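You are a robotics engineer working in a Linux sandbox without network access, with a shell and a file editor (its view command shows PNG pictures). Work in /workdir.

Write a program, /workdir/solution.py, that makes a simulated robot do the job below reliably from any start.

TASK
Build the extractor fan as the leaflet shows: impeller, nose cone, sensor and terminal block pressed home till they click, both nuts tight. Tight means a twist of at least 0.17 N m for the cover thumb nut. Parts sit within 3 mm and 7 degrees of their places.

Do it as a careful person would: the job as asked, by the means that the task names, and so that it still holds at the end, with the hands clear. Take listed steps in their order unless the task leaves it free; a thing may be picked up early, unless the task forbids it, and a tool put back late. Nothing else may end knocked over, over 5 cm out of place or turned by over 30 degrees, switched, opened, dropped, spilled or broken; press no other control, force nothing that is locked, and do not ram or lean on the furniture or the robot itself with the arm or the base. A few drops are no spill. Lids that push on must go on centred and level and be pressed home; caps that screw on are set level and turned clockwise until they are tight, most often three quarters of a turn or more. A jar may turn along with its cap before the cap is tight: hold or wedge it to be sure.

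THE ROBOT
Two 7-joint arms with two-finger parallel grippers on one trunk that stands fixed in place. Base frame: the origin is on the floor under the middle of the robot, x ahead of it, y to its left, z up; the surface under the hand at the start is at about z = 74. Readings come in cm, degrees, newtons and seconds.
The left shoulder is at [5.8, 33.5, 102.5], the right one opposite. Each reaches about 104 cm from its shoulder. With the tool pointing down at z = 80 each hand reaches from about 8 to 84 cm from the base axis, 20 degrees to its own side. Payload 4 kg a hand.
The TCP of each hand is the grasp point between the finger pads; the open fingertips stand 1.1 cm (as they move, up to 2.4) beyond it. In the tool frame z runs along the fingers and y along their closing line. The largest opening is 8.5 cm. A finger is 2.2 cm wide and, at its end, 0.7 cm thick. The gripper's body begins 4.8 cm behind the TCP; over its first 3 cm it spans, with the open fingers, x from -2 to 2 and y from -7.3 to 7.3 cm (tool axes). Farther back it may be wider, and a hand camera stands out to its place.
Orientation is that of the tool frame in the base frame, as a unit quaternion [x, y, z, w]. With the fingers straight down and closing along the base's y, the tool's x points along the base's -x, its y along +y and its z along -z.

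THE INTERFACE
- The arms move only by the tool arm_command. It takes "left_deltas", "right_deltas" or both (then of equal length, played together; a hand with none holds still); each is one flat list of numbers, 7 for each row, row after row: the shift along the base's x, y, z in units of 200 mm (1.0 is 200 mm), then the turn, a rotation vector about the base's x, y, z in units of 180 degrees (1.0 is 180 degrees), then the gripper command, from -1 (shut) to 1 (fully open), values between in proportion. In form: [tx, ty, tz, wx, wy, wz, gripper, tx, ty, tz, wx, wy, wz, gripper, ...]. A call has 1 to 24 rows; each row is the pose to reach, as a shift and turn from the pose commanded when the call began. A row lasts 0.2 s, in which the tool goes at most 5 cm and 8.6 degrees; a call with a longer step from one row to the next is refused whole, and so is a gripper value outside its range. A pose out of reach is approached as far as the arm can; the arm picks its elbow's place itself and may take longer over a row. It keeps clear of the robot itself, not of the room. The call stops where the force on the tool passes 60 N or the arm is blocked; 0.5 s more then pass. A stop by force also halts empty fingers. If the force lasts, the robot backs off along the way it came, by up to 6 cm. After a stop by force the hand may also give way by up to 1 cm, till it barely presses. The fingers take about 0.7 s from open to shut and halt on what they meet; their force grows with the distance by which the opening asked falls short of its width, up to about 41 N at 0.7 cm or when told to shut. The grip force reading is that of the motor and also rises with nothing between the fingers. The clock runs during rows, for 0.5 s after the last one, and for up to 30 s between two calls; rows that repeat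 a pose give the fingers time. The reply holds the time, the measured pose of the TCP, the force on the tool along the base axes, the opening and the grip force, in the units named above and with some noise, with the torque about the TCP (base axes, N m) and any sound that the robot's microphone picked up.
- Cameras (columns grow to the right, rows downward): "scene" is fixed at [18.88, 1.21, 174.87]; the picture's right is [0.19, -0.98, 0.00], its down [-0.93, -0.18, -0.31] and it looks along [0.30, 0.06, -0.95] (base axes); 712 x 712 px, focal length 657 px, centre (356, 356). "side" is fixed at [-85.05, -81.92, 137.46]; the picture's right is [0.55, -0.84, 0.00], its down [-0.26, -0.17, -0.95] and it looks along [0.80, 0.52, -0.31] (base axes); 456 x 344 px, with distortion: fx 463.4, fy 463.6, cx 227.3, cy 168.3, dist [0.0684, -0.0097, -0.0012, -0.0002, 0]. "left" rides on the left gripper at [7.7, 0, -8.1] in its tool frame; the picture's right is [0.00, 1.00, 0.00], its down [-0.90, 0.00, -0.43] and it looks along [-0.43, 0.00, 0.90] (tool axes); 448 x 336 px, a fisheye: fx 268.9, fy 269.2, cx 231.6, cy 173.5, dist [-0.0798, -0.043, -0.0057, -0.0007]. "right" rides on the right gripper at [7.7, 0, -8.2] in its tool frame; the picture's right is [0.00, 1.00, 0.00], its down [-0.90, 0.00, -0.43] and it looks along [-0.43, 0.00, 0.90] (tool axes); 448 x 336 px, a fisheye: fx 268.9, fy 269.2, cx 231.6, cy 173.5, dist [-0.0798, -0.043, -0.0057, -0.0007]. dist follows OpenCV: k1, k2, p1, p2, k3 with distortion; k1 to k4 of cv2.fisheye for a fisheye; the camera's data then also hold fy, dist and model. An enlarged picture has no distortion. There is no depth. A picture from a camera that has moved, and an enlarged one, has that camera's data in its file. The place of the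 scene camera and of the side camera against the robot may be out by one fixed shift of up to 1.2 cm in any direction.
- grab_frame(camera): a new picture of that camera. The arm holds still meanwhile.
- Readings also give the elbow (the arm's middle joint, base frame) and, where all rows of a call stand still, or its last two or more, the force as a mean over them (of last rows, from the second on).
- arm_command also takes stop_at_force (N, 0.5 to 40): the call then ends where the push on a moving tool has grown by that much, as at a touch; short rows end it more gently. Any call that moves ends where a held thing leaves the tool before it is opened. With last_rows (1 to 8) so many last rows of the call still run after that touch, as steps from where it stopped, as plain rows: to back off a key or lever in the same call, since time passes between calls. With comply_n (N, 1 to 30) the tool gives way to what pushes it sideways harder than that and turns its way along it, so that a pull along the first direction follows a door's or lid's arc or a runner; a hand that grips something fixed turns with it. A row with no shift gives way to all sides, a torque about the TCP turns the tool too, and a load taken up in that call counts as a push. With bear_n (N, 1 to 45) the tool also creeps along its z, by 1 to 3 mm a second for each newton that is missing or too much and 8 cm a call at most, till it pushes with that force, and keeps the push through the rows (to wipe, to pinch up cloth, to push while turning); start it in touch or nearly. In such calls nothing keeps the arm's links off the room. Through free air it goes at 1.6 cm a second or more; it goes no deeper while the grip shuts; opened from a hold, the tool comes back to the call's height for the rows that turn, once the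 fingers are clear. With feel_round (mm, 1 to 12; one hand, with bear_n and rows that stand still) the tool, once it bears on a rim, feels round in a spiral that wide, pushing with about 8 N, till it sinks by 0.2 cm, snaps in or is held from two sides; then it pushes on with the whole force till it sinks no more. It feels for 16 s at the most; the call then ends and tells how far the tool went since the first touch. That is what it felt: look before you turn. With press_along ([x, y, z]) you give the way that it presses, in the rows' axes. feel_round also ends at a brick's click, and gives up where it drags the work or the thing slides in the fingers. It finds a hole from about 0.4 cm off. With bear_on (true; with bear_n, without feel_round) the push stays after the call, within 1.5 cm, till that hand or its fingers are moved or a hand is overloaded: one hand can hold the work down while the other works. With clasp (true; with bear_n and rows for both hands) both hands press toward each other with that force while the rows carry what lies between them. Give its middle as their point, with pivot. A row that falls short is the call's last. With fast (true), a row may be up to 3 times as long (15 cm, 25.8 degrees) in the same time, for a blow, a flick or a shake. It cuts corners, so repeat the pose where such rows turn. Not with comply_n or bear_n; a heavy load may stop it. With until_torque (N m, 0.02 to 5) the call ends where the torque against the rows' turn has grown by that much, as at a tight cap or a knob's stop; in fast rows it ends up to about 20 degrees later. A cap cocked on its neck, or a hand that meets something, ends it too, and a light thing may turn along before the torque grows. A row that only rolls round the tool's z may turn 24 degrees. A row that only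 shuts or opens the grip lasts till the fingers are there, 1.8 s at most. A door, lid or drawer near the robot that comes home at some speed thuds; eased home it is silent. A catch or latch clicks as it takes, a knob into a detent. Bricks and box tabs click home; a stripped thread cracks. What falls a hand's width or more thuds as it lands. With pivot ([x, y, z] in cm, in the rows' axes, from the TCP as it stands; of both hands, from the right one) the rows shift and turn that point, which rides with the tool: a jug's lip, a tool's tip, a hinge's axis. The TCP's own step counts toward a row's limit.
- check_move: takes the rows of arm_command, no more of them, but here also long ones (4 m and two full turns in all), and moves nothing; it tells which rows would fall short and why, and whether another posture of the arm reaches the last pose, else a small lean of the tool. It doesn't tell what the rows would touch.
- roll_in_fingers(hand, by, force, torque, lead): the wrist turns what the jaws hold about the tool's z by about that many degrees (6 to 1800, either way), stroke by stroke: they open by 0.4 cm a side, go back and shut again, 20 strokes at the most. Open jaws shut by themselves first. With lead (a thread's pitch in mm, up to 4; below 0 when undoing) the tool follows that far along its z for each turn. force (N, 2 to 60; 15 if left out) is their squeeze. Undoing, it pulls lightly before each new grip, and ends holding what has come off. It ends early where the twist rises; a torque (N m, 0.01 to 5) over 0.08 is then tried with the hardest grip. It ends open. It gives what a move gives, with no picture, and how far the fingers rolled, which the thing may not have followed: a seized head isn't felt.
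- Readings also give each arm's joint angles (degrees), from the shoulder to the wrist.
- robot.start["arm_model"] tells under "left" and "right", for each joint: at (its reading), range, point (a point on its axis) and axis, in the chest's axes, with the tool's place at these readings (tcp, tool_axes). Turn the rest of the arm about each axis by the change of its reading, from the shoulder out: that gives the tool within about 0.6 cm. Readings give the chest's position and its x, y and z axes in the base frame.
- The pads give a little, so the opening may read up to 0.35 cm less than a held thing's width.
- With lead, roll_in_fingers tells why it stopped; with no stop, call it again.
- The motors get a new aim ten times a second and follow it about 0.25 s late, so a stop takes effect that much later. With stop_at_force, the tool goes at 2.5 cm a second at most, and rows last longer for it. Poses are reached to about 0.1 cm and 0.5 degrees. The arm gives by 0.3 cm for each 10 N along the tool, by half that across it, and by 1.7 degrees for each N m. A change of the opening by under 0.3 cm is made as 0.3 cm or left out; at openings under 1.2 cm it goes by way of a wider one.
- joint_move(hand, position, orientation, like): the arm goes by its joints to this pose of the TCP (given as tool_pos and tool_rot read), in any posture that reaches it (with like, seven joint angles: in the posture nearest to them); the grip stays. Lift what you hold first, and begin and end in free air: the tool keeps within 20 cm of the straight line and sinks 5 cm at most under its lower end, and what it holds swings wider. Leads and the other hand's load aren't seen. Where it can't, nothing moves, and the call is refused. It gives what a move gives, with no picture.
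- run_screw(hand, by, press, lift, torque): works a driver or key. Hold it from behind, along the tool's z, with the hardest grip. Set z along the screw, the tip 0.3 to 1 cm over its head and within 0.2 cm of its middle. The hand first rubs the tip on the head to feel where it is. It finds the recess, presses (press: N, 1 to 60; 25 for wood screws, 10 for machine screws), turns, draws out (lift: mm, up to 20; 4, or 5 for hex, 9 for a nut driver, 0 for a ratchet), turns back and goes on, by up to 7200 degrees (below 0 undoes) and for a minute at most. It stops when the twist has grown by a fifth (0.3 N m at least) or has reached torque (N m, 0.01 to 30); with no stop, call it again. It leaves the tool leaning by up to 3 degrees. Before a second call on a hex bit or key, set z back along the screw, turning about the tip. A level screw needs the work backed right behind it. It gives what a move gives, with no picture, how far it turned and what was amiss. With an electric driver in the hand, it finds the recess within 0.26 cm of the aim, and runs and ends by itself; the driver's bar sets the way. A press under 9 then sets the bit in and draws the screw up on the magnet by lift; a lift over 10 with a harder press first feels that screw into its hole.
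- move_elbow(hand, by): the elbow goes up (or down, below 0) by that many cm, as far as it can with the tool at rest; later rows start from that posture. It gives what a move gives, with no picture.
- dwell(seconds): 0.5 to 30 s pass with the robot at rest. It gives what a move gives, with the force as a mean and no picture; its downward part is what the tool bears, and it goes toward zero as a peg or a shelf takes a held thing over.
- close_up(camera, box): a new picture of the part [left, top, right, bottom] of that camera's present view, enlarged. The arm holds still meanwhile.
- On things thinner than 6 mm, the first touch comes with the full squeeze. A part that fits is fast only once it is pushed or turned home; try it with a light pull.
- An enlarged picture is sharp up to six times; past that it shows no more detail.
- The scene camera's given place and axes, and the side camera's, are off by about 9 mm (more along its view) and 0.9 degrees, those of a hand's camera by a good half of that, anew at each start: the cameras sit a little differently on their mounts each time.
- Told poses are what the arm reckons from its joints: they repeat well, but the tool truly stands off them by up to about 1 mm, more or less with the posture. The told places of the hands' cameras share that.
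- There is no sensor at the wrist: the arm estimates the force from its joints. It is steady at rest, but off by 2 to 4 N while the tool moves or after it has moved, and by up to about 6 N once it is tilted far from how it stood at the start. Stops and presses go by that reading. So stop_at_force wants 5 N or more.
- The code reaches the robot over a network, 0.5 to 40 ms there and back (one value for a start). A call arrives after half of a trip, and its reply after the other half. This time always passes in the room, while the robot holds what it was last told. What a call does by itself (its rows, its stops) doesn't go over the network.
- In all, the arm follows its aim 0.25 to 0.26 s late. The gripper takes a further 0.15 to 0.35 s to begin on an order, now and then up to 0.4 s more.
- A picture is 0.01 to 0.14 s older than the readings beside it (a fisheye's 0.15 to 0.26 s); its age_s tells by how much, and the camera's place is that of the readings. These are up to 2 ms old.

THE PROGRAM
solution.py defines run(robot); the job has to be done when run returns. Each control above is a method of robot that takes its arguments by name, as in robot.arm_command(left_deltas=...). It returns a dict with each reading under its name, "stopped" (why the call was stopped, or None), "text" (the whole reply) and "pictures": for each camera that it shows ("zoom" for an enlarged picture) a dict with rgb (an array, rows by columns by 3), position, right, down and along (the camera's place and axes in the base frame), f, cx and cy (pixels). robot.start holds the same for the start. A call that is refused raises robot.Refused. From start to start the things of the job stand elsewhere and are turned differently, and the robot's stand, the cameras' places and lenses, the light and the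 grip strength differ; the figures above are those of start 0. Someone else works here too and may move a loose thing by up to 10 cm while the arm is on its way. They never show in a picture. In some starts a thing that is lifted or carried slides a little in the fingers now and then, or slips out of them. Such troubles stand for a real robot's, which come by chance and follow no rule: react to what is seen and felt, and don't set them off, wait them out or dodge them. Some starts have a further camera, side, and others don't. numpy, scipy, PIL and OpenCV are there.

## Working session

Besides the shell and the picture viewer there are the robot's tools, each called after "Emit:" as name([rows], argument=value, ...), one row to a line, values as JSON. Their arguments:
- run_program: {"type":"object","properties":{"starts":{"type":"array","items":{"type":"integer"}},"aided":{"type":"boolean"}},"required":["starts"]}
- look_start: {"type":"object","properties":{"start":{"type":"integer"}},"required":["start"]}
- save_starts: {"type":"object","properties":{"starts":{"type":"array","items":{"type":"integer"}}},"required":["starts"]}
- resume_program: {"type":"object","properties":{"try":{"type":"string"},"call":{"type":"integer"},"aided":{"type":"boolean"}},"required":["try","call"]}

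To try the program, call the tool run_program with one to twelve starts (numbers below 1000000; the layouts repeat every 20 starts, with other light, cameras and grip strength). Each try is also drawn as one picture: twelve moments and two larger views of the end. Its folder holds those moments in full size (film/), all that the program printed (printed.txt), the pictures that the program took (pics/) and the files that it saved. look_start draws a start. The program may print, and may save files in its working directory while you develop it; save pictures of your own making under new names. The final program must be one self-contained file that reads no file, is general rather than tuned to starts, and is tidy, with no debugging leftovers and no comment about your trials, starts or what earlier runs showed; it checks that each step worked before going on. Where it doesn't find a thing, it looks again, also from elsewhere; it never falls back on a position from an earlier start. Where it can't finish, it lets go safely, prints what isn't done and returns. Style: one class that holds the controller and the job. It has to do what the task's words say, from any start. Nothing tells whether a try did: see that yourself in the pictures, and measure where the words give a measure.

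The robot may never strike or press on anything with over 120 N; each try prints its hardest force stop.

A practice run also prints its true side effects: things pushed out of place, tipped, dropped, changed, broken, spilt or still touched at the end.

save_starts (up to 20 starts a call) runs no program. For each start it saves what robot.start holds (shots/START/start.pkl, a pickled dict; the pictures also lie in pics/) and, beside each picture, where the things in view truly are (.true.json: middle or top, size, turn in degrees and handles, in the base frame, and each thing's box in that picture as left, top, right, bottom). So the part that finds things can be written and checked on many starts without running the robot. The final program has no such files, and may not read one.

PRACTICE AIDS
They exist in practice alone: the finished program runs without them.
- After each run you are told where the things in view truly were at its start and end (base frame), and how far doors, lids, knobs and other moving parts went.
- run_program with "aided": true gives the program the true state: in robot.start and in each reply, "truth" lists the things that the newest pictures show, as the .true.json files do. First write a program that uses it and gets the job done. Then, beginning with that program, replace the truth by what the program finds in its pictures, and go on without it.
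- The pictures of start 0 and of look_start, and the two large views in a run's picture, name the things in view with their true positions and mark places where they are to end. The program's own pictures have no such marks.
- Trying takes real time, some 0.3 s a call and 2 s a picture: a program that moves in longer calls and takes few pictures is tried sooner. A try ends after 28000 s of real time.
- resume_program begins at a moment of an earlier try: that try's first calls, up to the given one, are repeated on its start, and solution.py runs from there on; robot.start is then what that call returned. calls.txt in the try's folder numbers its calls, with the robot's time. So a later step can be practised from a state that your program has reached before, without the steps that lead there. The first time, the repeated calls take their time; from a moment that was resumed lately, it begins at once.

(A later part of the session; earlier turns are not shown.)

```bash
cd /workdir && sed -n 760,1130p dev/core.py
```

```text
        lens = np.array([[view.f, 0, view.centre[0]], [0, view.f, view.centre[1]], [0, 0, 1]])
        warp = lens @ camera[:3, :3].T @ np.c_[[grain, 0, 0], [0, grain, 0], corner - camera[:3, 3]]
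        blur = max(.3, .4 * grain * view.f / (camera[2, 3] - corner[2]))

        def flatten(image):
            return cv2.warpPerspective(cv2.GaussianBlur(image, (0, 0), blur), warp, (count, count),
                                       flags=cv2.INTER_LINEAR | cv2.WARP_INVERSE_MAP)

        valid = cv2.erode(flatten(np.ones(view.image.shape[:2], np.float32)), np.ones((5, 5))) > .99
        image = flatten(view.image)
        dx, dy = (cv2.Sobel(image, cv2.CV_32F, i, 1 - i, scale=1 / 8) * valid[..., None] for i in (1, 0))
        xx, yy, xy = (cv2.GaussianBlur(p.mean(2), (0, 0), .8) for p in (dx * dx, dy * dy, dx * dy))
        power = xx + yy + 1 + 4 * (np.median((xx + yy)[valid]) if valid.any() else 0)
        colour = 0 * xx if hue is None else self.tint(view.hand, flatten(view.rgb.astype(np.float32)), hue)
        share = flatten(self.unexplained(view, name)) / power
        return np.dstack([(xx - yy) * share, 2 * xy * share, colour]).astype(np.float32)

    def template(self, model, pose, eye, origin, margin):
        """What top_view shows of a shape at a pose, `margin` pixels each way from an origin."""
        def spots(points):
            rays = carry(pose, points) - eye
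            return (eye + rays * (origin[2] - eye[2]) / rays[:, 2:] - origin)[:, :2] / model.grain + margin

        def cells(points):
            return np.clip(spots(points).round().astype(np.int32), 0, 2 * margin)

        edges = outline(model, carry(inv(pose), eye))
        angles = 2 * np.arctan2(*(spots(edges[:, :3] + .01 * edges[:, 3:6]) - spots(edges[:, :3])).T[::-1])
        result = np.zeros((2 * margin + 1, 2 * margin + 1, 3), np.float32)
        np.add.at(result, tuple(cells(edges[:, :3]).T[::-1]),
                  -np.c_[np.cos(angles), np.sin(angles), 0 * angles] / len(edges))
        inside = np.zeros(result.shape[:2], np.float32)
        if model.band is not None:
            inside[tuple(cells(model.band[~hidden(model.band, carry(inv(pose), eye), model.solids)]).T[::-1])] = 1
            inside = cv2.dilate(inside, np.ones((3, 3)))
        elif model.hue is not None:
            cv2.fillConvexPoly(inside, cv2.convexHull(cells(edges[:, :3])), 1)
        around = cv2.dilate(inside, np.ones((9, 9))) - cv2.dilate(inside, np.ones((3, 3)))
        result[..., 2] = (inside - around * inside.sum() / max(around.sum(), 1)) / max(inside.sum(), 200)
        return result

    def scan(self, view, name, rest, centre, reach, count=1, fine=False):
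        """The best (score, pose) pairs for a thing that lies in a rest pose within reach of a point."""
        model = SHAPES[name]
        eye, grain = self.camera(view)[:3, 3], model.grain
        core = middle(name, rest)
        rest = shift(*-core) @ rest
        margin = int(1.4 * model.radius / grain) + 6
        tiles = int(np.ceil(reach / (45 * grain)))
        tile = 2 * int(reach / tiles / grain) + 1
        corner = np.r_[centre[:2] - (tiles * tile // 2 + margin) * grain, centre[2] + core[2]]
        features = self.top_view(view, name, corner, tiles * tile + 2 * margin)
        sweep = model.period if rest[2, 2] > .9 else 360
        yaws = np.arange(-sweep / 2, sweep / 2 or 1, np.degrees((2 if fine else 6) * grain / model.radius))
        scores = np.zeros((len(yaws), tiles * tile, tiles * tile), np.float32)
        for i in range(0, tiles * tile, tile):
            for j in range(0, tiles * tile, tile):
                patch = features[i:i + tile + 2 * margin, j:j + tile + 2 * margin]
                origin = corner + grain * np.array([j + margin + tile // 2, i + margin + tile // 2, 0])
                if patch[margin:-margin, margin:-margin].any():
                    for k, yaw in enumerate(yaws):
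                        template = self.template(model, shift(*origin) @ turn(z=yaw) @ rest, eye, origin, margin)
                        scores[k, i:i + tile, j:j + tile] = cv2.matchTemplate(patch, template, cv2.TM_CCORR)
        best, found = scores.max(0), []
        for _ in range(count):
            _, score, _, (j, i) = cv2.minMaxLoc(best)
            spot = corner + grain * np.array([j + margin, i + margin, 0])
            if fine:
                found.append((score, shift(*spot) @ turn(z=yaws[scores[:, i, j].argmax()]) @ rest))
            else:
                found += self.scan(view, name, shift(*core) @ rest, np.r_[spot[:2], centre[2]], 8 * grain, fine=True)
            cv2.circle(best, (j, i), 15, -1, -1)
        return sorted(found, key=first, reverse=True)

    def marks(self, view, name, pose):
        """The share of a part's top face that is not of its body's colour; None if out of sight."""
        model = SHAPES[name]
        half = model.solids[0].outer * np.ones(2)
        grid = np.meshgrid(np.linspace(-.3, .3, 7) * half[0], np.linspace(-.8, .8, 60) * half[1], model.height)
        points = carry(pose, np.stack(grid, -1).reshape(-1, 3))
        toward = self.camera(view)[:3, 3] - points.mean(0)
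        seen = self.in_sight(view, points, name)
        if pose[:3, 2] @ toward / norm(toward) < .25 or seen.mean() < .6:
            return None
        rgb = self.sample(cv2.GaussianBlur(view.rgb, (0, 0), 1.2), self.project(view, points[seen])[0][None])[0]
        rgb = rgb / self.white[view.hand]
        redness = (rgb[:, 0] - rgb[:, 2]) / (rgb.sum(1) + 30)
        return float(np.mean(redness < max(.55 * np.percentile(redness, 85), .08)))

    def overview(self, hand, centre):
        """A wide picture of a place on the table from high above it, or as nearly so as the arm reaches."""
        tool = pointing_down((0, 0, 0), 0, 14)
        tool[:3, 3] = np.r_[centre[:2], self.table + 43] - carry(tool, MOUNT[:3, 3])
        while self.strain(hand, tool) > .9 and norm(inward := (42, 25 * SIDE[hand]) - tool[:2, 3]) > 1:
            tool[:2, 3] += .1 * inward
        self.travel(hand, tool, 8.5)
        return self.picture(hand, np.r_[centre[:2], self.table], 44)

    def look(self, hand, name, centre, bearing, aside=11):
        """A picture of a part from close by, as nearly from `aside` cm along a bearing as room and reach allow."""
        radius, options = SHAPES[name].radius, []
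        for round_by, askew, rise in product((0, -30, 30), (0, -35, 35, -70, 70), (0, 4, 8)):
            eye = carry(shift(*centre) @ turn(z=bearing + round_by), (aside, 0, max(15.5, 2.2 * radius) + rise))
            tool = pointing_down((0, 0, 0), bearing + round_by + askew)
            tool[:3, 3] = eye - carry(tool, MOUNT[:3, 3])
            blind = self.screened(eye, centre[None], name)[0]
            further = abs(round_by) / 30 + abs(askew) / 100 + rise / 8 + 3 * blind
            options.append((further + self.cost(hand, tool, 8.5), tool))
        cost, tool = min(options, key=first)
        if cost >= 10:
            raise Mishap(f'the {name} is out of reach')
        self.travel(hand, tool, 8.5)
        return self.picture(hand, centre, 2 * radius + 3.5)

    # ------------------------------------------------------------ finding

    def floor(self, point):
        """The height of what a loose part lies on at a point."""
        supports = [('parts tray', (11.1, 14.1), TRAY_FLOOR), ('cover tray', (11.1, 14.1), TRAY_FLOOR),
                    ('plate', (8.5, 8.5), 7.3 if 'cover' in self.seated else .5)]
        for name, half, height in supports:
            if name in self.where and (np.abs(carry(inv(self.where[name]), point)[:2]) < half).all():
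                return self.table + height
        return self.table

    def landmark(self):
        """What shows where the plate is, and its pose on the plate."""
        return ('cover', self.seated['cover']) if 'cover' in self.seated else ('plate', np.eye(4))

    def note_plate(self, plate):
        self.where['plate'] = plate
        self.where.update({name: plate @ place for name, place in self.seated.items()})

    def find_plate(self, hand):
        """Finds the plate from high above; returns the picture."""
        name, seat = self.landmark()
        known = self.where.get('plate', shift(50, 2, self.table))
        for offset in ((0, 0), (0, 18), (0, -18), (15, 0), (-15, 0)):
            centre = np.r_[known[:2, 3] + offset, self.table]
            view = self.overview(hand, centre)
            score, pose = self.scan(view, name, seat, centre, 20, 2)[0]
            if score > .45:
                pose = self.fit([view], name, pose, RESTING if hand in self.table_for else FREE, .6)[0] @ inv(seat)
                backwards = name == 'cover' and pose[:, 0] @ known[:, 0] < 0
                self.note_plate(pose @ turn(z=180 * backwards))
                return view
        raise Mishap('the back plate was not found')

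    def calibrate(self, hand):
        """Finds the true mount of a hand's camera from views of the plate all round."""
        self.mount[hand] = MOUNT
        view = self.find_plate(hand)
        plate = self.where['plate']
        matches = [self.match(view, 'plate', plate, .1)]
        for offset, heading, lean, sway in (((0, 0, 24), 0, 0, 0), ((-3, 0, 15), 0, 25, 0),
                                            ((0, 0, 13), 80, 0, 0), ((0, 5, 16), 0, 0, -15),
                                            ((0, 0, 13), 0, 0, 0), ((0, -5, 16), 0, 0, 15),
                                            ((0, 0, 13), -80, 0, 0)):
            tools = (pointing_down(plate[:3, 3] + offset, k * heading, k * lean) @ turn(x=k * sway)
                     for k in (1, .7, .4, 0))
            tool = next((tool for tool in tools if self.strain(hand, tool) < .9), None)
            if tool is None:
                continue
            self.travel(hand, tool)
            view = self.picture(hand, plate[:3, 3] + (0, 0, 2), 22)
            seen = self.scan(view, 'plate', np.eye(4), plate[:3, 3], 2.5, fine=True)[0][1]
            seen, share = self.fit([view], 'plate', seen, FREE, .6)
            if share > .35:
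                matches.append(self.match(view, 'plate', seen, .1))
                plate = self.adjust(matches, plate, plate, (2, 2, 2, .2, .2, 10), .3, np.eye(3), True)
        views = [match.view for match in matches]
        plate, share = self.fit(views, 'plate', level(plate, plate[2, 3]), (2, 2, 2, .02, .02, 10), .2,
                                calibrate=True)
        if share < .6 or len(views) < 5:
            raise Mishap(f'the views of the {hand} camera do not agree')
        self.note_plate(plate)
        self.table = self.table_for[hand] = plate[2, 3]
        pixels, _ = self.project(views[1], carry(plate, circle(4.74, 4.13)[:, :3]))
        white = np.median(self.sample(views[1].rgb, pixels[None])[0], axis=0)
        self.white[hand] = white / white.mean()

    def find_tray(self, hand):
        """The pose of the tray on a hand's side of the plate, and a picture of it."""
        for ahead, aside in ((3, 27), (3, 40), (15, 27), (-9, 27)):
            centre = self.where['plate'][:3, 3] + (ahead, SIDE[hand] * aside, 0)
            view = self.overview(hand, centre)
            score, pose = self.scan(view, 'parts tray', np.eye(4), centre, 12, 2)[0]
            if score > .7:
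                return self.fit([view], 'parts tray', pose)[0], view
        raise Mishap(f'the tray on the {hand} was not found')

    def sightings(self, view, name, centre, reach, ways):
        """(score, pose) of the places that look like a part lying in one of some ways, the best first."""
        centre = np.r_[centre[:2], self.floor(centre)]
        fixtures, found = [other for other in self.where if other not in STEPS], []
        for score, pose in (pair for rest in ways for pair in self.scan(view, name, rest, centre, reach, 3)):
            point = middle(name, pose)
            floor = self.floor(point)
            taken = self.clearance([np.r_[point[:2], max(point[2], floor + .7)]], fixtures) < .3
            found.append((score * (.4 if taken else 1), grounded(name, pose, floor)))
        return sorted(found, key=first, reverse=True)

    def take_stock(self, tray, pose, view, lost=None):
        """Notes where a tray and its parts lie; coloured and large parts claim their places first."""
        self.table = self.table_for[view.hand]
        self.where[tray] = pose
        angle = max((0, 90, 180, 270), key=lambda angle: (pose @ turn(z=angle))[0, 0])
        self.where['behind ' + tray] = pose @ turn(z=angle) @ shift(x=18 if angle % 180 else 15) @ turn(y=27)
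        names = [name for name in STEPS if STEPS[name].tray == tray and name not in self.seated]
        for name in names:
            self.where.pop(name, None)
        coloured = [name for name in names if SHAPES[name].hue is not None and SHAPES[name].band is None]
        for name in sorted(names, key=lambda name: (name not in coloured, -SHAPES[name].radius)):
            score, seen = self.sightings(view, name, pose[:3, 3], 20, rests(name)[:1])[0]
            if score > .55 and name != lost:
                self.where[name] = self.fit([view], name, seen, window=.4)[0]
        if 'timer board' in self.where:
            self.where.setdefault('holder', self.where['timer board'])

    def search(self, hand, name):
        """Looks for a part wherever and however it may lie, first round where it was last and at its seat."""
        home, plate = self.where[STEPS[name].tray][:3, 3], self.where['plate'][:3, 3]
        seat = middle(name, self.where['plate'] @ STEPS[name].seat)
        tried, best = [], (None, 0)
        for centre in (self.last_seen, home, plate, home + (0, 22 * SIDE[hand], 0), home - (16, 0, 0),
                       plate - (18, 0, 0), plate + (18, 0, 0), home + (16, 0, 0), 2 * plate - home):
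            sightings = self.sightings(self.overview(hand, centre), name, centre, 16, leanings(name, 45))
            sightings = [(score, middle(name, pose)) for score, pose in sightings if score > .35]
            limit = len(tried) + 3
            for _, point in sorted(sightings + [(.6, seat)], key=first, reverse=True):
                if best[1] < .7 and len(tried) < limit and all(norm((point - other)[:2]) > 1.5 for other in tried):
                    tried.append(point)
                    with suppress(Mishap):
                        best = max(best, self.examine(hand, name, point), key=second)
            if best[1] >= .7:
                break
        if best[1] < .62:
            raise Mishap(f'the {name} was not found')
        self.where[name] = best[0]

    def examine(self, hand, name, centre):
        """Looks at a place from two sides and above; returns the part's likeliest pose there, and its share."""
        bearing, floor = self.bearing(hand, centre), self.floor(centre)
        views = [self.look(hand, name, centre, bearing + side, aside) for side, aside in ((50, 11), (0, 2), (-50, 11))]
        taken = [middle(other, pose) for other, pose in self.where.items() if SHAPES[other] is SHAPES[name]]

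        def possible(pose):
            points, point = hull(name, pose), middle(name, pose)
            return (norm(point - centre) < 5 and points[:, 2].min() > self.table - .4
                    and all(norm(point - other) > 1.5 for other in taken)
                    and np.mean([self.in_sight(view, points, name) for view in views]) > .4)

        def best_fits(guesses):
            fits = (self.fit(views, name, guess, TUMBLED, .6) for guess in guesses)
            return sorted((fit for fit in fits if possible(fit[0])), key=second, reverse=True)[:3]

        among_parts = norm((centre - self.where['plate'][:3, 3])[:2]) < 13
        guesses = [max((self.scan(view, name, rest, np.r_[centre[:2], floor + lift], 2.5, fine=True)[0]
                        for view in views), key=first)[1]
                   for rest, lift in product(leanings(name, 30), range(4 if among_parts else 2))]
        tips = [carry(turn(z=way), (20, 0, 0)) for way in range(0, 360, 60)] + [(0, 0, 0)]
        body = SHAPES[name].solids[0]
        end_over = shift(z=body.z0 + body.z1) @ turn(x=180)
        guesses = [pose @ flip for pose, _ in best_fits(guesses) for flip in (np.eye(4), end_over)]
        fits = best_fits(turned(name, pose, tip) for pose, _ in best_fits(guesses) for tip in tips)
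        if not fits:
            return None, 0
        pose, share = fits[0]
        resting, resting_share = self.fit(views, name, settled(name, pose, self.floor(middle(name, pose))))
        pose = resting if resting_share > share - .08 else pose
        return pose, max(share, np.mean([self.fit([view], name, pose, ONE_VIEW, .2)[1] for view in views]))

    def measure(self, view, name, known):
        """The pose of a thing that is thought to lie at a known one, or within a finger's width of it."""
        fits = [self.fit([view], name, known, window=.4)]
        if fits[0][1] < .9:
            offsets = np.vstack([circle(.55, 0)[::2, :3], circle(1.05, 0)[::2, :3]])
            fits += [self.fit([view], name, shift(*offset) @ known, window=.4) for offset in offsets]
        pose, share = max(fits, key=second)
        if share < .55:
            raise Mishap(f'the {name} is not where it was')
        return pose

    def check_plate(self, hand, point, size):
        """Measures the plate afresh round a point."""
        name, seat = self.landmark()
        view = self.picture(hand, point, size)
        self.note_plate(self.measure(view, name, level(self.where['plate'], self.table) @ seat) @ inv(seat))

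    def check_load(self, hand):
        """Measures how the part sits in the fingers, where it may have slid."""
        load = self.held[hand]
        name = load.name
        view = self.picture(hand, middle(name, self.pose(hand) @ load.pose), 2 * SHAPES[name].radius + 2)
        known, axes = view.tool @ load.pose, view.tool[:3, :3]
        pose, share = self.fit([view], name, known, (.3, .05, .01, .3, .3, 2), .3, axes)
        if norm(middle(name, pose) - middle(name, known)) > .1 or share < .6:
            pose, share = max((self.fit([view], name, shift(z=-drop) @ known, (.1, .05, .3, .5, 1, 2), .3, axes)
                               for drop in (0, .35, .7, 1.05)), key=second)
        if share < .4:
            raise Mishap(f'the {name} sits askew in the fingers')
        load.pose = inv(view.tool) @ pose

    def find_top(self, hand, name):
        """Looks at the faces that may be a part's top till it sees the marks; what is left is the hidden one."""
        known = self.where[name]
        poses = [turned(name, known, angle * known[:3, 0])
                 for angle in ((0, 180, 90, 270) if name == 'terminal block' else (0, 180))]
        unseen = [pose for pose in poses if pose[2, 2] < -.35]
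        for pose in (pose for pose in poses if pose[2, 2] >= -.35):
            centre = middle(name, pose)
            view = self.look(hand, name, centre, self.bearing(hand, centre) if pose[2, 2] > .9 else azimuth(pose[:, 2]))
            pose = self.measure(view, name, pose)
            marks = self.marks(view, name, pose)
            if marks is None:
                unseen.append(pose)
            elif marks > .12:
                unseen = [pose]
                break
        if not unseen:
            raise Mishap(f'the top of the {name} was not found')
        self.where[name] = unseen[0]

    # ------------------------------------------------------------ planning

    def effort(self, hand, tool):
        """Near 0 for an easy posture, 10 for one that is not possible."""
        strain = self.strain(hand, tool)
        return 2 * strain ** 2 if strain < .9 else 10

    def crowding(self, tool, opening, ignore):
        """Near 0 with room round the hand, 10 and more where it touches something."""
        points = carry(tool, wire(gripper(opening)))
        lowest = points[points[:, 2].argmin()]
        room = self.clearance(points, ignore) if lowest[2] > self.floor(lowest) else -1
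        room = min(room, distance(carry(inv(tool) @ self.where['plate'], STUDS), gripper(opening)) - .5)
        return 10 - room if room < .05 else .3 / room

    def cost(self, hand, tool, opening, ignore=()):
        crowding = self.crowding(tool, opening, ignore)
        return crowding if crowding >= 10 else crowding + self.effort(hand, tool)

    def placing(self, hand, name, grip, width, per_degree=0.):
        """(cost, twin) of the best way to seat a part that lies in the hand at the pose `grip`."""
        options = []
        for twin in twins(name):
            tool = self.where['plate'] @ STEPS[name].seat @ twin @ inv(grip)
            cost = self.cost(hand, tool, width + .7, [name, 'motor', 'impeller'])
            options.append((cost + per_degree * norm(turn_between(self.pose(hand), tool)), twin))
        return min(options, key=first)

    def off_floor(self, tool, width):
        """A grasp, raised a little where its fingertips would meet the floor."""
        tips = carry(tool, [(x, y, fingertip(width)) for x in (-1.1, 1.1) for y in (-width / 2 - .7, width / 2 + .7)])
        return shift(z=np.clip(max(self.floor(tip) + .1 - tip[2] for tip in tips), 0, 1)) @ tool

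    def seating_grasps(self, hand, name, pose):
        """(tool pose, width, further cost) of the grasps from which a part can go straight to its seat."""
        grasps = []
        for (heading, width, height), lean in product(STEPS[name].grips, (0, -12, 12, -24, 24)):
            tip = pointing_down((0, 0, height + 1.1 * np.sin(np.radians(abs(lean)))), heading, lean)
            tool = tip @ shift(z=-fingertip(width))
            further = abs(lean) / 12 + self.placing(hand, name, inv(tool), width)[0]
            grasps += [(self.off_floor(pose @ twin @ tool, width), width, further) for twin in twins(name)]
        return grasps

    def turning_grasps(self, hand, name, pose):
        """Grasps from which a lean of 60 degrees stands a part up, or lays it down if it is upside down."""
        length, grasps = SHAPES[name].height, []
        waist = max(.44 * length, 1.1)
        spins = azimuth(-pose[2]) + np.arange(0, 360, 15) if is_round(name) else range(0, 360, 90)
```

```bash
cd /workdir && sed -n 1130,1501p dev/core.py
```

```text
        spins = azimuth(-pose[2]) + np.arange(0, 360, 15) if is_round(name) else range(0, 360, 90)
        for spin in spins:
            depth, half, _ = hull(name, turn(z=-spin)).max(0)
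            if pose[2, 2] > -.3:
                tip = pointing_down((min(depth - .7, .5), 0, waist), 0, 60)
            else:
                tip = pointing_down((min(depth - 1.1, .3), 0, min(length - .7, waist + .5)), 0, 150)
            tool = pose @ turn(z=spin) @ tip @ shift(z=-fingertip(2 * half))
            if tool[2, 2] < -.45:
                grasps.append((self.off_floor(tool, 2 * half), 2 * half, 5 * abs(tool[2, 1])))
        return grasps

    def flat_grasps(self, hand, name, pose):
        """Grasps of a fallen part from above: along its axis, across it, or by its ends where they are flat."""
        steep, flat, grasps = abs(pose[2, 2]) > .85, abs(pose[2, 2]) < .3, []
        plumb = turned(name, pose, steep * swing(pose[:3, 2], (0, 0, pose[2, 2])))
        centre, points = middle(name, pose), hull(name, plumb)
        waist = .4 * np.ptp(points[:, 2])
        apart = 90 if steep or flat and (STEPS[name].marked or not is_round(name)) else 180
        for heading in np.arange(0, 360, 30 if steep and is_round(name) else apart):
            heading += azimuth(plumb[:, 0 if steep else 2])
            width = np.ptp(carry(turn(z=-heading), points)[:, 1])
            for height, aside in product(np.arange(.1, waist * (1 + .8 * steep), .35), (0, -.45, .45, -.8, .8)):
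                tip = pointing_down(np.r_[centre[:2], points[:, 2].min() + height], heading) @ shift(x=aside)
                tool = pose @ inv(plumb) @ tip @ shift(z=-fingertip(width))
                grasps.append((self.off_floor(tool, width), width, 2 * aside ** 2 + 2 * max(height - waist, 0)))
        return grasps

    def choose(self, hand, name, grasps, pose):
        """The best grasp of a part at a pose and the opening to come in with; rather new than tried."""
        best = Record(cost=np.inf)
        for tool, width, cost in sorted(grasps(hand, name, pose), key=itemgetter(2)):
            cost += norm(turn_between(self.pose(hand), tool)) / 900
            cost += 2 * sum(alike(tool, tried, .7) for tried in self.tried)
            if cost + .3 < best.cost:
                shut = self.crowding(tool, width, [name])
                crowding, gap = min((.3 / gap + max(shut, self.crowding(tool, width + gap, [name])), gap)
                                    for gap in (1.4, .7, .3))
                cost += crowding + (self.effort(hand, tool) if cost + crowding < best.cost else 0)
                if cost < best.cost:
                    best = Record(tool=tool, width=width, opening=width + gap, cost=cost)
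        return best

    def free_spots(self, hand, lean):
        """(cost, tool pose) of the ways to set the load down on a clear part of its tray."""
        load, options = self.held[hand], []
        spots = carry(self.where[STEPS[load.name].tray],
                      list(product(np.linspace(-7, 7, 5), np.linspace(-10, 10, 6), [1])))
        ring = circle(SHAPES[load.name].radius, 0)[:, :3]
        for room, spot in sorted(((self.clearance(spot + ring), spot) for spot in spots), key=first, reverse=True):
            if options and room < 1.3:
                break
            for heading in range(-150, 151, 30):
                tool = pointing_down((0, 0, 0), heading, lean)
                tool[:3, 3] = (*(spot - middle(load.name, tool @ load.pose))[:2],
                               self.table + TRAY_FLOOR - hull(load.name, tool @ load.pose)[:, 2].min())
                cost = self.cost(hand, shift(z=.1) @ tool, load.width + 1.4)
                if cost < 10 and self.clearance(hull(load.name, tool @ load.pose)) > .5:
                    options.append((cost, tool))
        if not options:
            raise Mishap(f'no room to set the {load.name} down')
        return options

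    # ------------------------------------------------------------ handling

    def pick(self, hand, name, grasps):
        """Takes a part, after a last look at it from just above."""
        size = 2 * SHAPES[name].radius + 3
        for _ in range(4):
            planned = self.where[name]
            grasp = self.choose(hand, name, grasps, planned)
            if grasp.cost >= 10:
                raise Mishap(f'no way to take the {name}')
            rise = hull(name, planned)[:, 2].max() + 1.5 - carry(grasp.tool, wire(gripper(grasp.width)))[:, 2].min()
            back = shift(z=rise / grasp.tool[2, 2])
            self.travel(hand, grasp.tool @ back, grasp.opening)
            centre = middle(name, planned)
            lying = self.where[name] = self.measure(self.picture(hand, centre, size), name, planned)
            if norm(middle(name, lying) - centre) < .4:
                break
        else:
            raise Mishap(f'the {name} does not stay put')
        del self.where[name]
        self.tried.append(grasp.tool)
        tool = shift(*middle(name, lying) - centre) @ grasp.tool
        if not is_round(name) or lying[2, 2] < .9:
            tool = lying @ inv(planned) @ grasp.tool
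        self.move(hand, tool @ back)
        self.move(hand, tool, .5, stop_at_force=10)
        if norm(self.pose(hand)[:3, 3] - tool[:3, 3]) > .3:
            raise Mishap(f'the fingers met something at the {name}')
        if abs(self.grip(hand, 0) - grasp.width + .1) > .35:
            raise Mishap(f'the fingers missed the {name}')
        view = self.picture(hand, middle(name, lying), size - 1)
        grip = inv(view.tool) @ lying
        grip[1, 3] -= middle(name, grip)[1]
        lying, _ = self.fit([view], name, view.tool @ grip, (.2, .2, .01, .1, .1, 3))
        self.held[hand] = Record(name=name, pose=inv(view.tool) @ lying, width=grasp.width, origin=view.tool)
        self.move(hand, shift(z=2) @ self.aim[hand], 1.)

    def put(self, hand, tool):
        """Sets the load down."""
        load = self.held[hand]
        self.travel(hand, shift(z=1.5) @ tool)
        self.move(hand, shift(z=-.3) @ tool, .2, stop_at_force=6)
        self.last_seen = middle(load.name, tool @ load.pose)
        self.where[load.name] = settled(load.name, tool @ load.pose, self.floor(self.last_seen))
        self.back_off(hand, load.width + 1.4)

    def touch(self, hand, name):
        """Sets the shut fingers on top of a part."""
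        pose = self.where[name]
        top = np.r_[middle(name, pose)[:2], hull(name, pose)[:, 2].max() + fingertip(0)]
        tool = min((pointing_down(top, heading) for heading in range(-180, 180, 15)), key=lambda tool:
                   self.cost(hand, tool, 0, [name]) + norm(turn_between(self.pose(hand), tool)) / 300)
        self.travel(hand, shift(z=1.5) @ tool, 0)
        self.move(hand, shift(z=-.6) @ tool, .2, stop_at_force=6)

    def shove(self, hand, name):
        """Pushes a part that is hemmed in to where it has more room, with the shut fingers."""
        points, centre, options = hull(name, self.where[name]), middle(name, self.where[name]), []
        low, top = points[:, 2].min(), points[:, 2].max()
        for heading, height in product(range(0, 360, 15), np.arange(low + .2, top - .12, .25)):
            way = carry(turn(z=heading), (1, 0, 0))
            room = [self.clearance(points + length * way, [name]) for length in (0, .3, .6, 1, 1.5, 2)]
            if min(room) > min(room[0], 0) - .05:
                behind = centre + (((points - centre) @ way).min() - 1.35) * way
                for tool in (pointing_down(np.r_[behind[:2], height + fingertip(0)], heading + k) for k in (0, 180)):
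                    end = shift(*2.25 * way) @ tool
                    cost = max(self.cost(hand, tool, 0), self.crowding(end, 0, [name]))
                    cost += 2 * sum(alike(tool, tried, .7) for tried in self.tried)
                    if cost < 10:
                        options.append((cost + (height - low) / 2 - 2 * room[-1], tool, end))
        if not options:
            raise Mishap(f'no way to get at the {name}')
        _, tool, end = min(options, key=first)
        self.tried.append(tool)
        self.travel(hand, shift(z=top + 1 - low) @ tool, 0)
        if not self.move(hand, tool, .3, stop_at_force=6)['stopped']:
            self.move(hand, end, .3, stop_at_force=8)
        self.move(hand, shift(z=3) @ self.aim[hand], 1.)
        del self.where[name]
        self.last_seen = centre + (end - tool)[:3, 3]
        self.search(hand, name)

    def present(self, hand, name):
        """Shifts and turns a part till it stands and can be taken for its seat."""
        shifted = False
        for _ in range(8):
            if STEPS[name].marked:
                self.find_top(hand, name)
            pose = self.where[name]
            upright = pose[2, 2] > .75
            grasps = self.seating_grasps if upright else self.turning_grasps
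            cost = self.choose(hand, name, grasps, pose).cost
            shifted = (not upright and cost > (10 if shifted else 3)
                       and self.choose(hand, name, self.flat_grasps, pose).cost < 10)
            if shifted:
                self.pick(hand, name, self.flat_grasps)
                grip = self.held[hand].pose
                self.put(hand, min(self.free_spots(hand, 0), key=lambda spot: spot[0] + self.choose(
                    hand, name, grasps, settled(name, spot[1] @ grip, self.table + TRAY_FLOOR)).cost)[1])
            elif cost >= 10:
                self.shove(hand, name)
            elif upright:
                return
            else:
                self.pick(hand, name, grasps)
                self.put(hand, min(self.free_spots(hand, 60), key=first)[1])
        raise Mishap(f'the {name} does not stand up')

    def press(self, hand, name, forces):
        """Presses straight down in stages, till the part clicks, and eases off again."""
        lowest = self.pose(hand)[2, 3] - STEPS[name].depth
        for force in forces:
            if 'snap' in self.heard or self.pose(hand)[2, 3] < lowest:
                break
            way = (self.read(hand, 'ft_force') - (0, 0, force)) / STIFFNESS
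            self.move(hand, shift(*np.clip(way, -1, 1)) @ self.aim[hand], .2)
        if 'snap' in self.heard:
            self.clicked.add(name)
        self.move(hand, self.pose(hand), .5)

    def wiggle(self, hand):
        """Circles a little under a growing push, so that the load slides off the lip of its seat and into it."""
        poses = [turn(z=45 * k)[:3, 0] * .05 * min(3, k, 20 - k) - (0, 0, .3 + .02 * k) for k in range(1, 21)]
        poses = [shift(*offset) @ self.aim[hand] for offset in poses]
        if not self.follow(hand, poses)['stopped']:
            self.aim[hand] = poses[-1]
        self.move(hand, self.pose(hand), .5)

    def insert(self, hand):
        """Lowers the load into its seat, pushes it down and lets go."""
        load = self.held[hand]
        name, job = load.name, STEPS[load.name]
        per_degree = .001 if is_round(name) else .01
        place = job.seat @ self.placing(hand, name, load.pose, load.width, per_degree)[1]
        hover = 9.3 if name == 'cover' else max(job.depth + 1.3, HEADROOM + .2 - job.seat[2, 3])
        aside, size = (6, 20) if name == 'cover' else (0, 12)

        def goal(height):
            return shift(z=height) @ self.where['plate'] @ place @ inv(load.pose)

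        def gap():
            return self.pose(hand)[2, 3] - goal(0)[2, 3]

        for nudge in ((0, 0), (0, 0), (.2, 0), (-.2, 0), (0, .2), (0, -.2)):
            self.travel(hand, shift(*-aside * goal(0)[:2, 0]) @ goal(hover))
            self.check_load(hand)
            self.check_plate(hand, (self.where['plate'] @ place)[:3, 3] + (0, 0, .5), size)
            nudge = shift(*nudge)
            self.move(hand, goal(hover) @ nudge)
            self.heard.clear()
            if not self.move(hand, goal(job.depth + .3) @ nudge, .5, stop_at_force=8)['stopped']:
                self.move(hand, goal(-.3) @ nudge, .2, stop_at_force=8)
                if gap() > min(job.depth - .3, .7):
                    self.wiggle(hand)
                    self.move(hand, shift(z=-.3 - gap()) @ self.aim[hand], .2, stop_at_force=8)
            if gap() < job.depth - .22:
                break
        else:
            raise Mishap(f'the {name} does not go into its seat')
        if job.clicks or gap() > .12 and not job.thread:
            self.press(hand, name, (14, 22, 30) if job.clicks else (10, 18))
        self.seated[name] = place
        self.note_plate(self.where['plate'])
        self.last_seen = middle(name, self.where[name])
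        self.back_off(hand, load.width + .7)

    def standing_proud(self, hand, name):
        """How high over its seat a part sits, from a picture."""
        known = self.where[name]
        view = self.picture(hand, middle(name, known), 2 * SHAPES[name].radius + 2.5)
        pose, share = max((self.fit([view], name, shift(z=height) @ known, (.02, .02, .5, 1, 1, 5), .4)
                           for height in (0, .6)), key=second)
        if share < .45:
            del self.seated[name]
            raise Mishap(f'the {name} is not in its seat')
        return pose[2, 3] - known[2, 3]

    def press_home(self, hand, name):
        """Presses on a seated part with shut fingers till it has clicked or lies down in its seat."""
        clicks = STEPS[name].clicks
        for attempt in range(3):
            if name in self.clicked:
                return
            proud = self.standing_proud(hand, name) > (.3 if attempt else .22)
            if attempt == 2 or not (clicks or proud):
                break
            self.touch(hand, name)
            self.press(hand, name, (14, 22, 30, 38) + (46, 53) * clicks)
            self.move(hand, shift(z=2.5) @ self.aim[hand], 1.)
            self.grip(hand, 8.5)
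        if proud:
            del self.seated[name]
            raise Mishap(f'the {name} does not go home')

    def screw_on(self, name):
        """Runs a nut down its stud till it sits on the cover, then tightens it."""
        def grip(height, heading=0.):
            return pointing_down(carry(self.where[name], (0, 0, 1.1 + fingertip(2.5) + height)), heading)

        hand = min(SIDE, key=lambda hand: self.strain(hand, grip(0)) + .15 * (hand not in self.busy))
        heading, resists, gap = 40 - 25 * SIDE[hand], False, STEPS[name].thread
        for _ in range(8):
            self.travel(hand, grip(gap + 3, heading), 3.9)
            self.check_plate(hand, self.where[name][:3, 3], 13)
            gap = self.standing_proud(hand, name)
            down = resists and gap < STEPS[name].thread / 2
            self.move(hand, grip(gap + 3, heading))
            self.move(hand, grip(gap, heading), .5, stop_at_force=8)
            by, force, torque = (60, 40, TIGHT) if down else (900, 20, .08)
            reply = self.call('roll_in_fingers', hand=hand, by=by, force=force, torque=torque,
                              lead=10 * THREAD_PITCH)
            self.aim[hand] = self.pose(hand)
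            self.back_off(hand, 3.9)
            self.aim[hand] = self.pose(hand)
            resists = down or 'twist' in str(reply['stopped'])
            if down and 'twist' in str(reply['stopped']):
                return
        raise Mishap(f'the {name} does not get tight')

    # ------------------------------------------------------------ the job

    def prepare(self):
        """Calibrates each hand on the empty plate and takes stock of the tray on its side."""
        trays = {}
        for hand in sorted(self.busy):
            self.unwind(hand)
            self.busy.discard(hand)
        for hand in ('right', 'left'):
            self.calibrate(hand)
            trays[hand] = self.find_tray(hand)
        hands = sorted(trays, key=lambda hand: self.scan(
            trays[hand][1], 'impeller', shift(z=TRAY_FLOOR), trays[hand][0][:3, 3], 14)[0][0])
        for hand, tray in zip(hands, ('cover tray', 'parts tray')):
            self.worker[tray] = hand
            self.take_stock(tray, *trays[hand])

    def install(self, name):
        """One attempt at a step of the leaflet, from wherever the part now is."""
        job = STEPS[name]
        hand = self.worker[job.tray]
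        if name not in self.where:
            self.search(hand, name)
            place = inv(self.where['plate'] @ job.seat) @ self.where[name]
            if norm(place[:2, 3]) < .5 and place[2, 3] < .8 * job.depth and place[2, 2] > .994:
                self.seated[name] = job.seat @ min(twins(name), key=lambda twin: norm(turn_between(twin, place)))
                self.note_plate(self.where['plate'])
        if name not in self.seated:
            self.last_seen = middle(name, self.where[name])
            self.present(hand, name)
            self.pick(hand, name, self.seating_grasps)
            self.insert(hand)
        if job.thread:
            self.screw_on(name)
        else:
            self.press_home(hand, name)

    def let_go(self):
        """Puts back what a hand holds, or opens it and lifts it clear."""
        for hand in sorted(self.busy):
            self.aim[hand] = self.pose(hand)
            if self.held[hand]:
                self.put(hand, self.held[hand].origin)
            else:
                self.back_off(hand, max(self.read(hand, 'opening') + 1, 3), 4)

    def look_again(self, name):
        """After a mishap anything may have moved, and a fallen part may hide the plate or the tray."""
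        tray = STEPS[name].tray
        hand, known = self.worker[tray], self.where[tray]
        with suppress(Mishap):
            self.find_plate(hand)
        view = self.overview(hand, known[:3, 3])
        score, pose = self.scan(view, tray, np.eye(4), known[:3, 3], 12, 2)[0]
        if name not in self.clicked:
            self.seated.pop(name, None)
        self.take_stock(tray, self.fit([view], tray, pose if score > .7 else known)[0], view, name)

    def persist(self, task, recovery=lambda: None, attempts=6):
        for attempt in range(attempts):
            try:
                if attempt:
                    self.let_go()
                    recovery()
                return task()
            except Mishap as mishap:
                print(f'Trouble: {mishap}.')
        raise Mishap('giving up')

    def build(self):
        try:
            self.persist(self.prepare, attempts=3)
            for name in list(STEPS)[len(self.finished):]:
                self.last_seen = self.where[STEPS[name].tray][:3, 3]
                self.persist(lambda: self.install(name), lambda: self.look_again(name))
                self.finished.append(name)
        except Mishap:
            with suppress(Mishap):
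                self.let_go()
        for hand in sorted(self.busy):
            with suppress(Mishap):
                self.park(hand)
        left_over = [name for name in STEPS if name not in self.finished]
        left_over += [f'click of the {name}' for name in self.finished
                      if STEPS[name].clicks and name not in self.clicked]
        print('Not done: ' + ', '.join(left_over) if left_over else 'The fan is built.')


def run(robot):
    FanBuilder(robot).build()
```

```bash
cd /workdir && cat dev/full.py | head -120; ls runs | tail -30; grep -h -i "measure" runs/052_*/log.txt | head -20
```

```text
def run(robot): main(robot)
047_start107
048_start200
048_start201
048_start202
048_start203
048_start204
048_start205
048_start206
048_start207
048_start208
048_start209
048_start210
048_start211
049_start206
049_start207
049_start209
050_start209
051_start207
052_start212
052_start213
052_start214
052_start215
052_start216
052_start217
052_start218
052_start219
052_start221
052_start224
052_start226
052_start227
```

```bash
cd /workdir && cat mk.sh; ls dev; head -60 runs/052_start221/log.txt
```

```text
#!/bin/bash
# mk.sh files... : core + harness + experiment files -> solution.py
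cd /workdir; (sed '/^def run(robot)/,$d' dev/core.py; cat dev/harness.py; for f in "$@"; do cat dev/$f; done) > solution.py; python3 -c "import solution"
_a.png
_b.png
_board.png
_c.png
_capac.png
_cone.png
_imp.png
_motor.png
_sensor.png
_term.png
base.py
core.py
core_v1.py
core_v10.py
core_v11.py
core_v12.py
core_v2.py
core_v3.py
core_v4.py
core_v5.py
core_v6.py
core_v7.py
core_v8.py
core_v9.py
drop.py
e1.py
e2.py
e3.py
ed.py
full.py
g1.py
g10.py
g11.py
g12.py
g13.py
g14.py
g15.py
g16.py
g17.py
g18.py
g19.py
g2.py
g20.py
g21.py
g3.py
g4.py
g5.py
g6.py
g7.py
g8.py
g9.py
harness.py
kin.py
kin2.py
mk2.py
mk3.py
mock.py
off.py
p1.pkl
p2.pkl
p3.pkl
pr.pkl
r1.py
r2.py
r3.py
st1.py
st2.py
stop.py
truth.py
vis0.py
vload.py
vw.py
x1.py
x2.py
x3.py
x4.py
x5.py
x6.py
x7.py
xf.py
xlib.py
# UNWIND left
1 arm_command {'left_deltas': 1} t=1.2 pos=[43.35, 32.88, 107.37] F=[-0.1, -0.1, 0.0] T=[-0.03, 0.0, 0.04] w=8.53 g=0.0 q=[-53.8, 34.6, -91.8, 90.2, 34.6, 90.8, 142.0]
2 joint_move {'hand': 'left', 'position': [38.015136276234266, 41.96693253907876, 106.02675013981356], 'like': [-78.4, 16.3, -78.5, 98.6, 16.3, 78.5, -2.9], 'orientation': [0.9999998100306708, -0.0005605106209657113, 0.00025495207367242224, -2.7675009955791835e-05]} t=9.1 pos=[38.01, 41.96, 106.0] F=[0.9, 0.8, 0.4] T=[-0.18, -0.02, 0.04] w=8.53 g=0.2 q=[-76.9, 14.8, -75.2, 98.5, 14.6, 78.2, -0.7]
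# UNWIND right
3 arm_command {'right_deltas': 1} t=9.9 pos=[37.38, -4.09, 103.05] F=[0.2, 0.3, -0.7] T=[0.0, -0.03, -0.04] w=8.53 g=0.0 q=[36.3, 17.6, -8.6, 88.6, 2.9, 73.9, 134.7]
4 joint_move {'hand': 'right', 'position': [38.01970330699282, -41.947423893906866, 106.02922291307442], 'like': [-78.4, 16.3, -78.5, 98.6, 16.3, 78.5, -2.9], 'orientation': [0.9999998250015597, 0.0005296436389627547, 0.0002631610854243496, -1.48562736279121e-05]} t=17.4 pos=[38.02, -41.98, 106.0] F=[1.6, 1.1, -0.6] T=[-0.12, 0.28, -0.02] w=8.53 g=0.1 q=[-77.3, 14.3, -74.9, 98.7, 14.0, 77.8, 0.0]
5 arm_command {'right_deltas': 20} t=21.9 pos=[44.53, 2.05, 107.25] F=[1.2, -1.6, 0.2] T=[0.09, 0.08, 0.11] w=8.53 g=0.2 q=[16.6, 31.6, -56.3, 74.3, 39.0, 82.6, -71.4]
6 dwell {'seconds': 0.5}
7 close_up {'camera': 'right', 'box': [123, 22, 340, 247]}
# scan[find_plate] plate [0.64 0.32] 
# fit[find_plate] plate 0.84 [ 0.   -0.15  0.43] [ 0.4 -0.1 -0.8] 
8 arm_command {'right_deltas': 7} t=31.9 pos=[50.96, 11.77, 98.44] F=[1.6, 0.4, -0.7] T=[-0.13, 0.2, 0.07] w=8.53 g=0.0 q=[31.2, 56.1, -49.5, 39.8, 39.3, 94.9, -60.5]
9 dwell {'seconds': 0.5}
10 close_up {'camera': 'right', 'box': [148, 45, 314, 215]}
11 arm_command {'right_deltas': 5} t=35.9 pos=[48.06, 11.6, 89.28] F=[-0.4, -0.8, 0.5] T=[0.08, -0.04, 0.04] w=8.53 g=0.1 q=[35.1, 46.4, -39.5, 82.9, 59.9, 60.7, -94.6]
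12 dwell {'seconds': 0.5}
13 close_up {'camera': 'right', 'box': [124, 68, 339, 284]}
14 arm_command {'right_deltas': 14} t=41.8 pos=[50.82, 11.67, 86.96] F=[1.7, -0.4, -1.1] T=[-0.02, 0.27, 0.01] w=8.53 g=0.0 q=[24.5, 65.3, -62.3, 54.5, 54.0, 84.2, 9.0]
15 dwell {'seconds': 0.5}
16 close_up {'camera': 'right', 'box': [113, 42, 348, 281]}
17 arm_command {'right_deltas': 13} t=47.4 pos=[50.84, 16.0, 89.89] F=[1.2, -0.8, -0.1] T=[0.03, 0.15, -0.03] w=8.53 g=0.1 q=[40.5, 67.3, -46.5, 28.7, 45.1, 97.0, -60.7]
18 dwell {'seconds': 0.5}
19 close_up {'camera': 'right', 'box': [151, 48, 358, 255]}
20 arm_command {'right_deltas': 3} t=50.9 pos=[50.73, 11.01, 87.09] F=[0.9, -0.1, 0.6] T=[0.08, 0.13, 0.0] w=8.53 g=0.0 q=[25.8, 61.0, -51.7, 56.3, 44.3, 79.5, -67.2]
21 dwell {'seconds': 0.5}
22 close_up {'camera': 'right', 'box': [107, 42, 341, 279]}
23 arm_command {'right_deltas': 3} t=54.6 pos=[50.87, 5.88, 89.98] F=[2.3, 0.1, -0.3] T=[0.02, 0.36, 0.18] w=8.53 g=0.0 q=[5.9, 53.6, -59.9, 77.8, 39.9, 60.5, -64.7]
24 dwell {'seconds': 0.5}
25 close_up {'camera': 'right', 'box': [112, 46, 318, 253]}
26 arm_command {'right_deltas': 13} t=60.1 pos=[50.89, 10.98, 87.06] F=[0.3, -0.6, -0.6] T=[0.04, 0.09, -0.02] w=8.53 g=0.1 q=[30.9, 56.6, -34.6, 56.0, 29.3, 75.0, -140.1]
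27 dwell {'seconds': 0.5}
28 close_up {'camera': 'right', 'box': [108, 43, 342, 280]}
# fit[calibrate] plate 0.85 [-0.   -0.   -0.01] [-0. -0.  0.] 
# mount 8 [0.63 0.08 0.48] [0.03 0.19 0.03] table 73.97 bright 174.13 noise 0.25
29 arm_command {'right_deltas': 15} t=66.4 pos=[48.24, -16.09, 107.21] F=[1.0, 0.8, -1.0] T=[-0.1, 0.31, -0.02] w=8.53 g=0.0 q=[-20.9, 22.1, -66.3, 89.8, 30.9, 72.0, -49.1]
30 dwell {'seconds': 0.5}
31 close_up {'camera': 'right', 'box': [119, 22, 337, 248]}
# scan[find_tray] parts tray [0.97 0.59] 
# fit[find_tray] parts tray 0.95 [ 0.16 -0.12 -0.  ] [ 0.   0.  -1.3] 
32 arm_command {'right_deltas': 13} t=71.6 pos=[37.93, -41.98, 106.07] F=[1.2, 1.4, -1.8] T=[-0.22, 0.29, 0.0] w=8.53 g=0.1 q=[-80.3, 18.9, -83.3, 98.7, 19.0, 79.4, -6.0]
33 arm_command {'left_deltas': 14} t=75.0 pos=[45.37, 10.91, 107.15] F=[0.1, 1.4, 0.4] T=[-0.18, -0.09, 0.04] w=8.53 g=0.0 q=[-9.9, 20.9, -62.5, 89.7, 30.8, 73.0, -57.2]
34 dwell {'seconds': 0.5}
35 close_up {'camera': 'left', 'box': [123, 23, 339, 249]}
# scan[find_plate] plate [0.71 0.27] 
# fit[find_plate] plate 0.85 [0.08 0.05 0.74] [ 0.3 -0.1 -0.4] 
36 arm_command {'left_deltas': 5} t=84.6 pos=[50.71, 11.19, 98.66] F=[-1.0, 0.5, 0.0] T=[-0.1, -0.31, 0.11] w=8.53 g=0.1 q=[-4.8, 39.4, -56.9, 78.9, 32.8, 78.7, -51.9]
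37 dwell {'seconds': 0.5}
38 close_up {'camera': 'left', 'box': [149, 45, 314, 214]}
39 arm_command {'left_deltas': 5} t=88.5 pos=[47.76, 10.95, 89.17] F=[0.6, 3.0, -0.2] T=[-0.44, 0.07, -0.07] w=8.53 g=0.0 q=[9.3, 27.8, -38.0, 117.0, 63.2, 37.4, -92.4]
40 dwell {'seconds': 0.5}
41 close_up {'camera': 'left', 'box': [122, 68, 339, 285]}
42 arm_command {'left_deltas': 14} t=94.2 pos=[50.77, 10.93, 87.17] F=[-1.6, 1.7, -1.2] T=[-0.32, -0.41, 0.17] w=8.53 g=0.1 q=[7.0, 40.0, -31.6, 89.7, 23.7, 57.1, -126.1]
43 dwell {'seconds': 0.5}
44 close_up {'camera': 'left', 'box': [113, 42, 348, 281]}
45 arm_command {'left_deltas': 13} t=99.8 pos=[50.86, 16.05, 90.18] F=[-0.6, 0.7, 0.3] T=[-0.09, -0.26, 0.04] w=8.53 g=0.1 q=[-25.5, 46.1, -63.6, 96.3, 33.1, 55.7, -44.7]
46 dwell {'seconds': 0.5}
47 close_up {'camera': 'left', 'box': [139, 45, 345, 254]}
48 arm_command {'left_deltas': 3} t=103.4 pos=[50.88, 11.14, 87.01] F=[1.9, 1.7, 0.1] T=[-0.25, 0.39, 0.0] w=8.53 g=0.0 q=[-3.2, 47.2, -52.2, 89.2, 40.3, 64.1, -58.6]
49 dwell {'seconds': 0.5}
50 close_up {'camera': 'left', 'box': [115, 43, 351, 282]}
```

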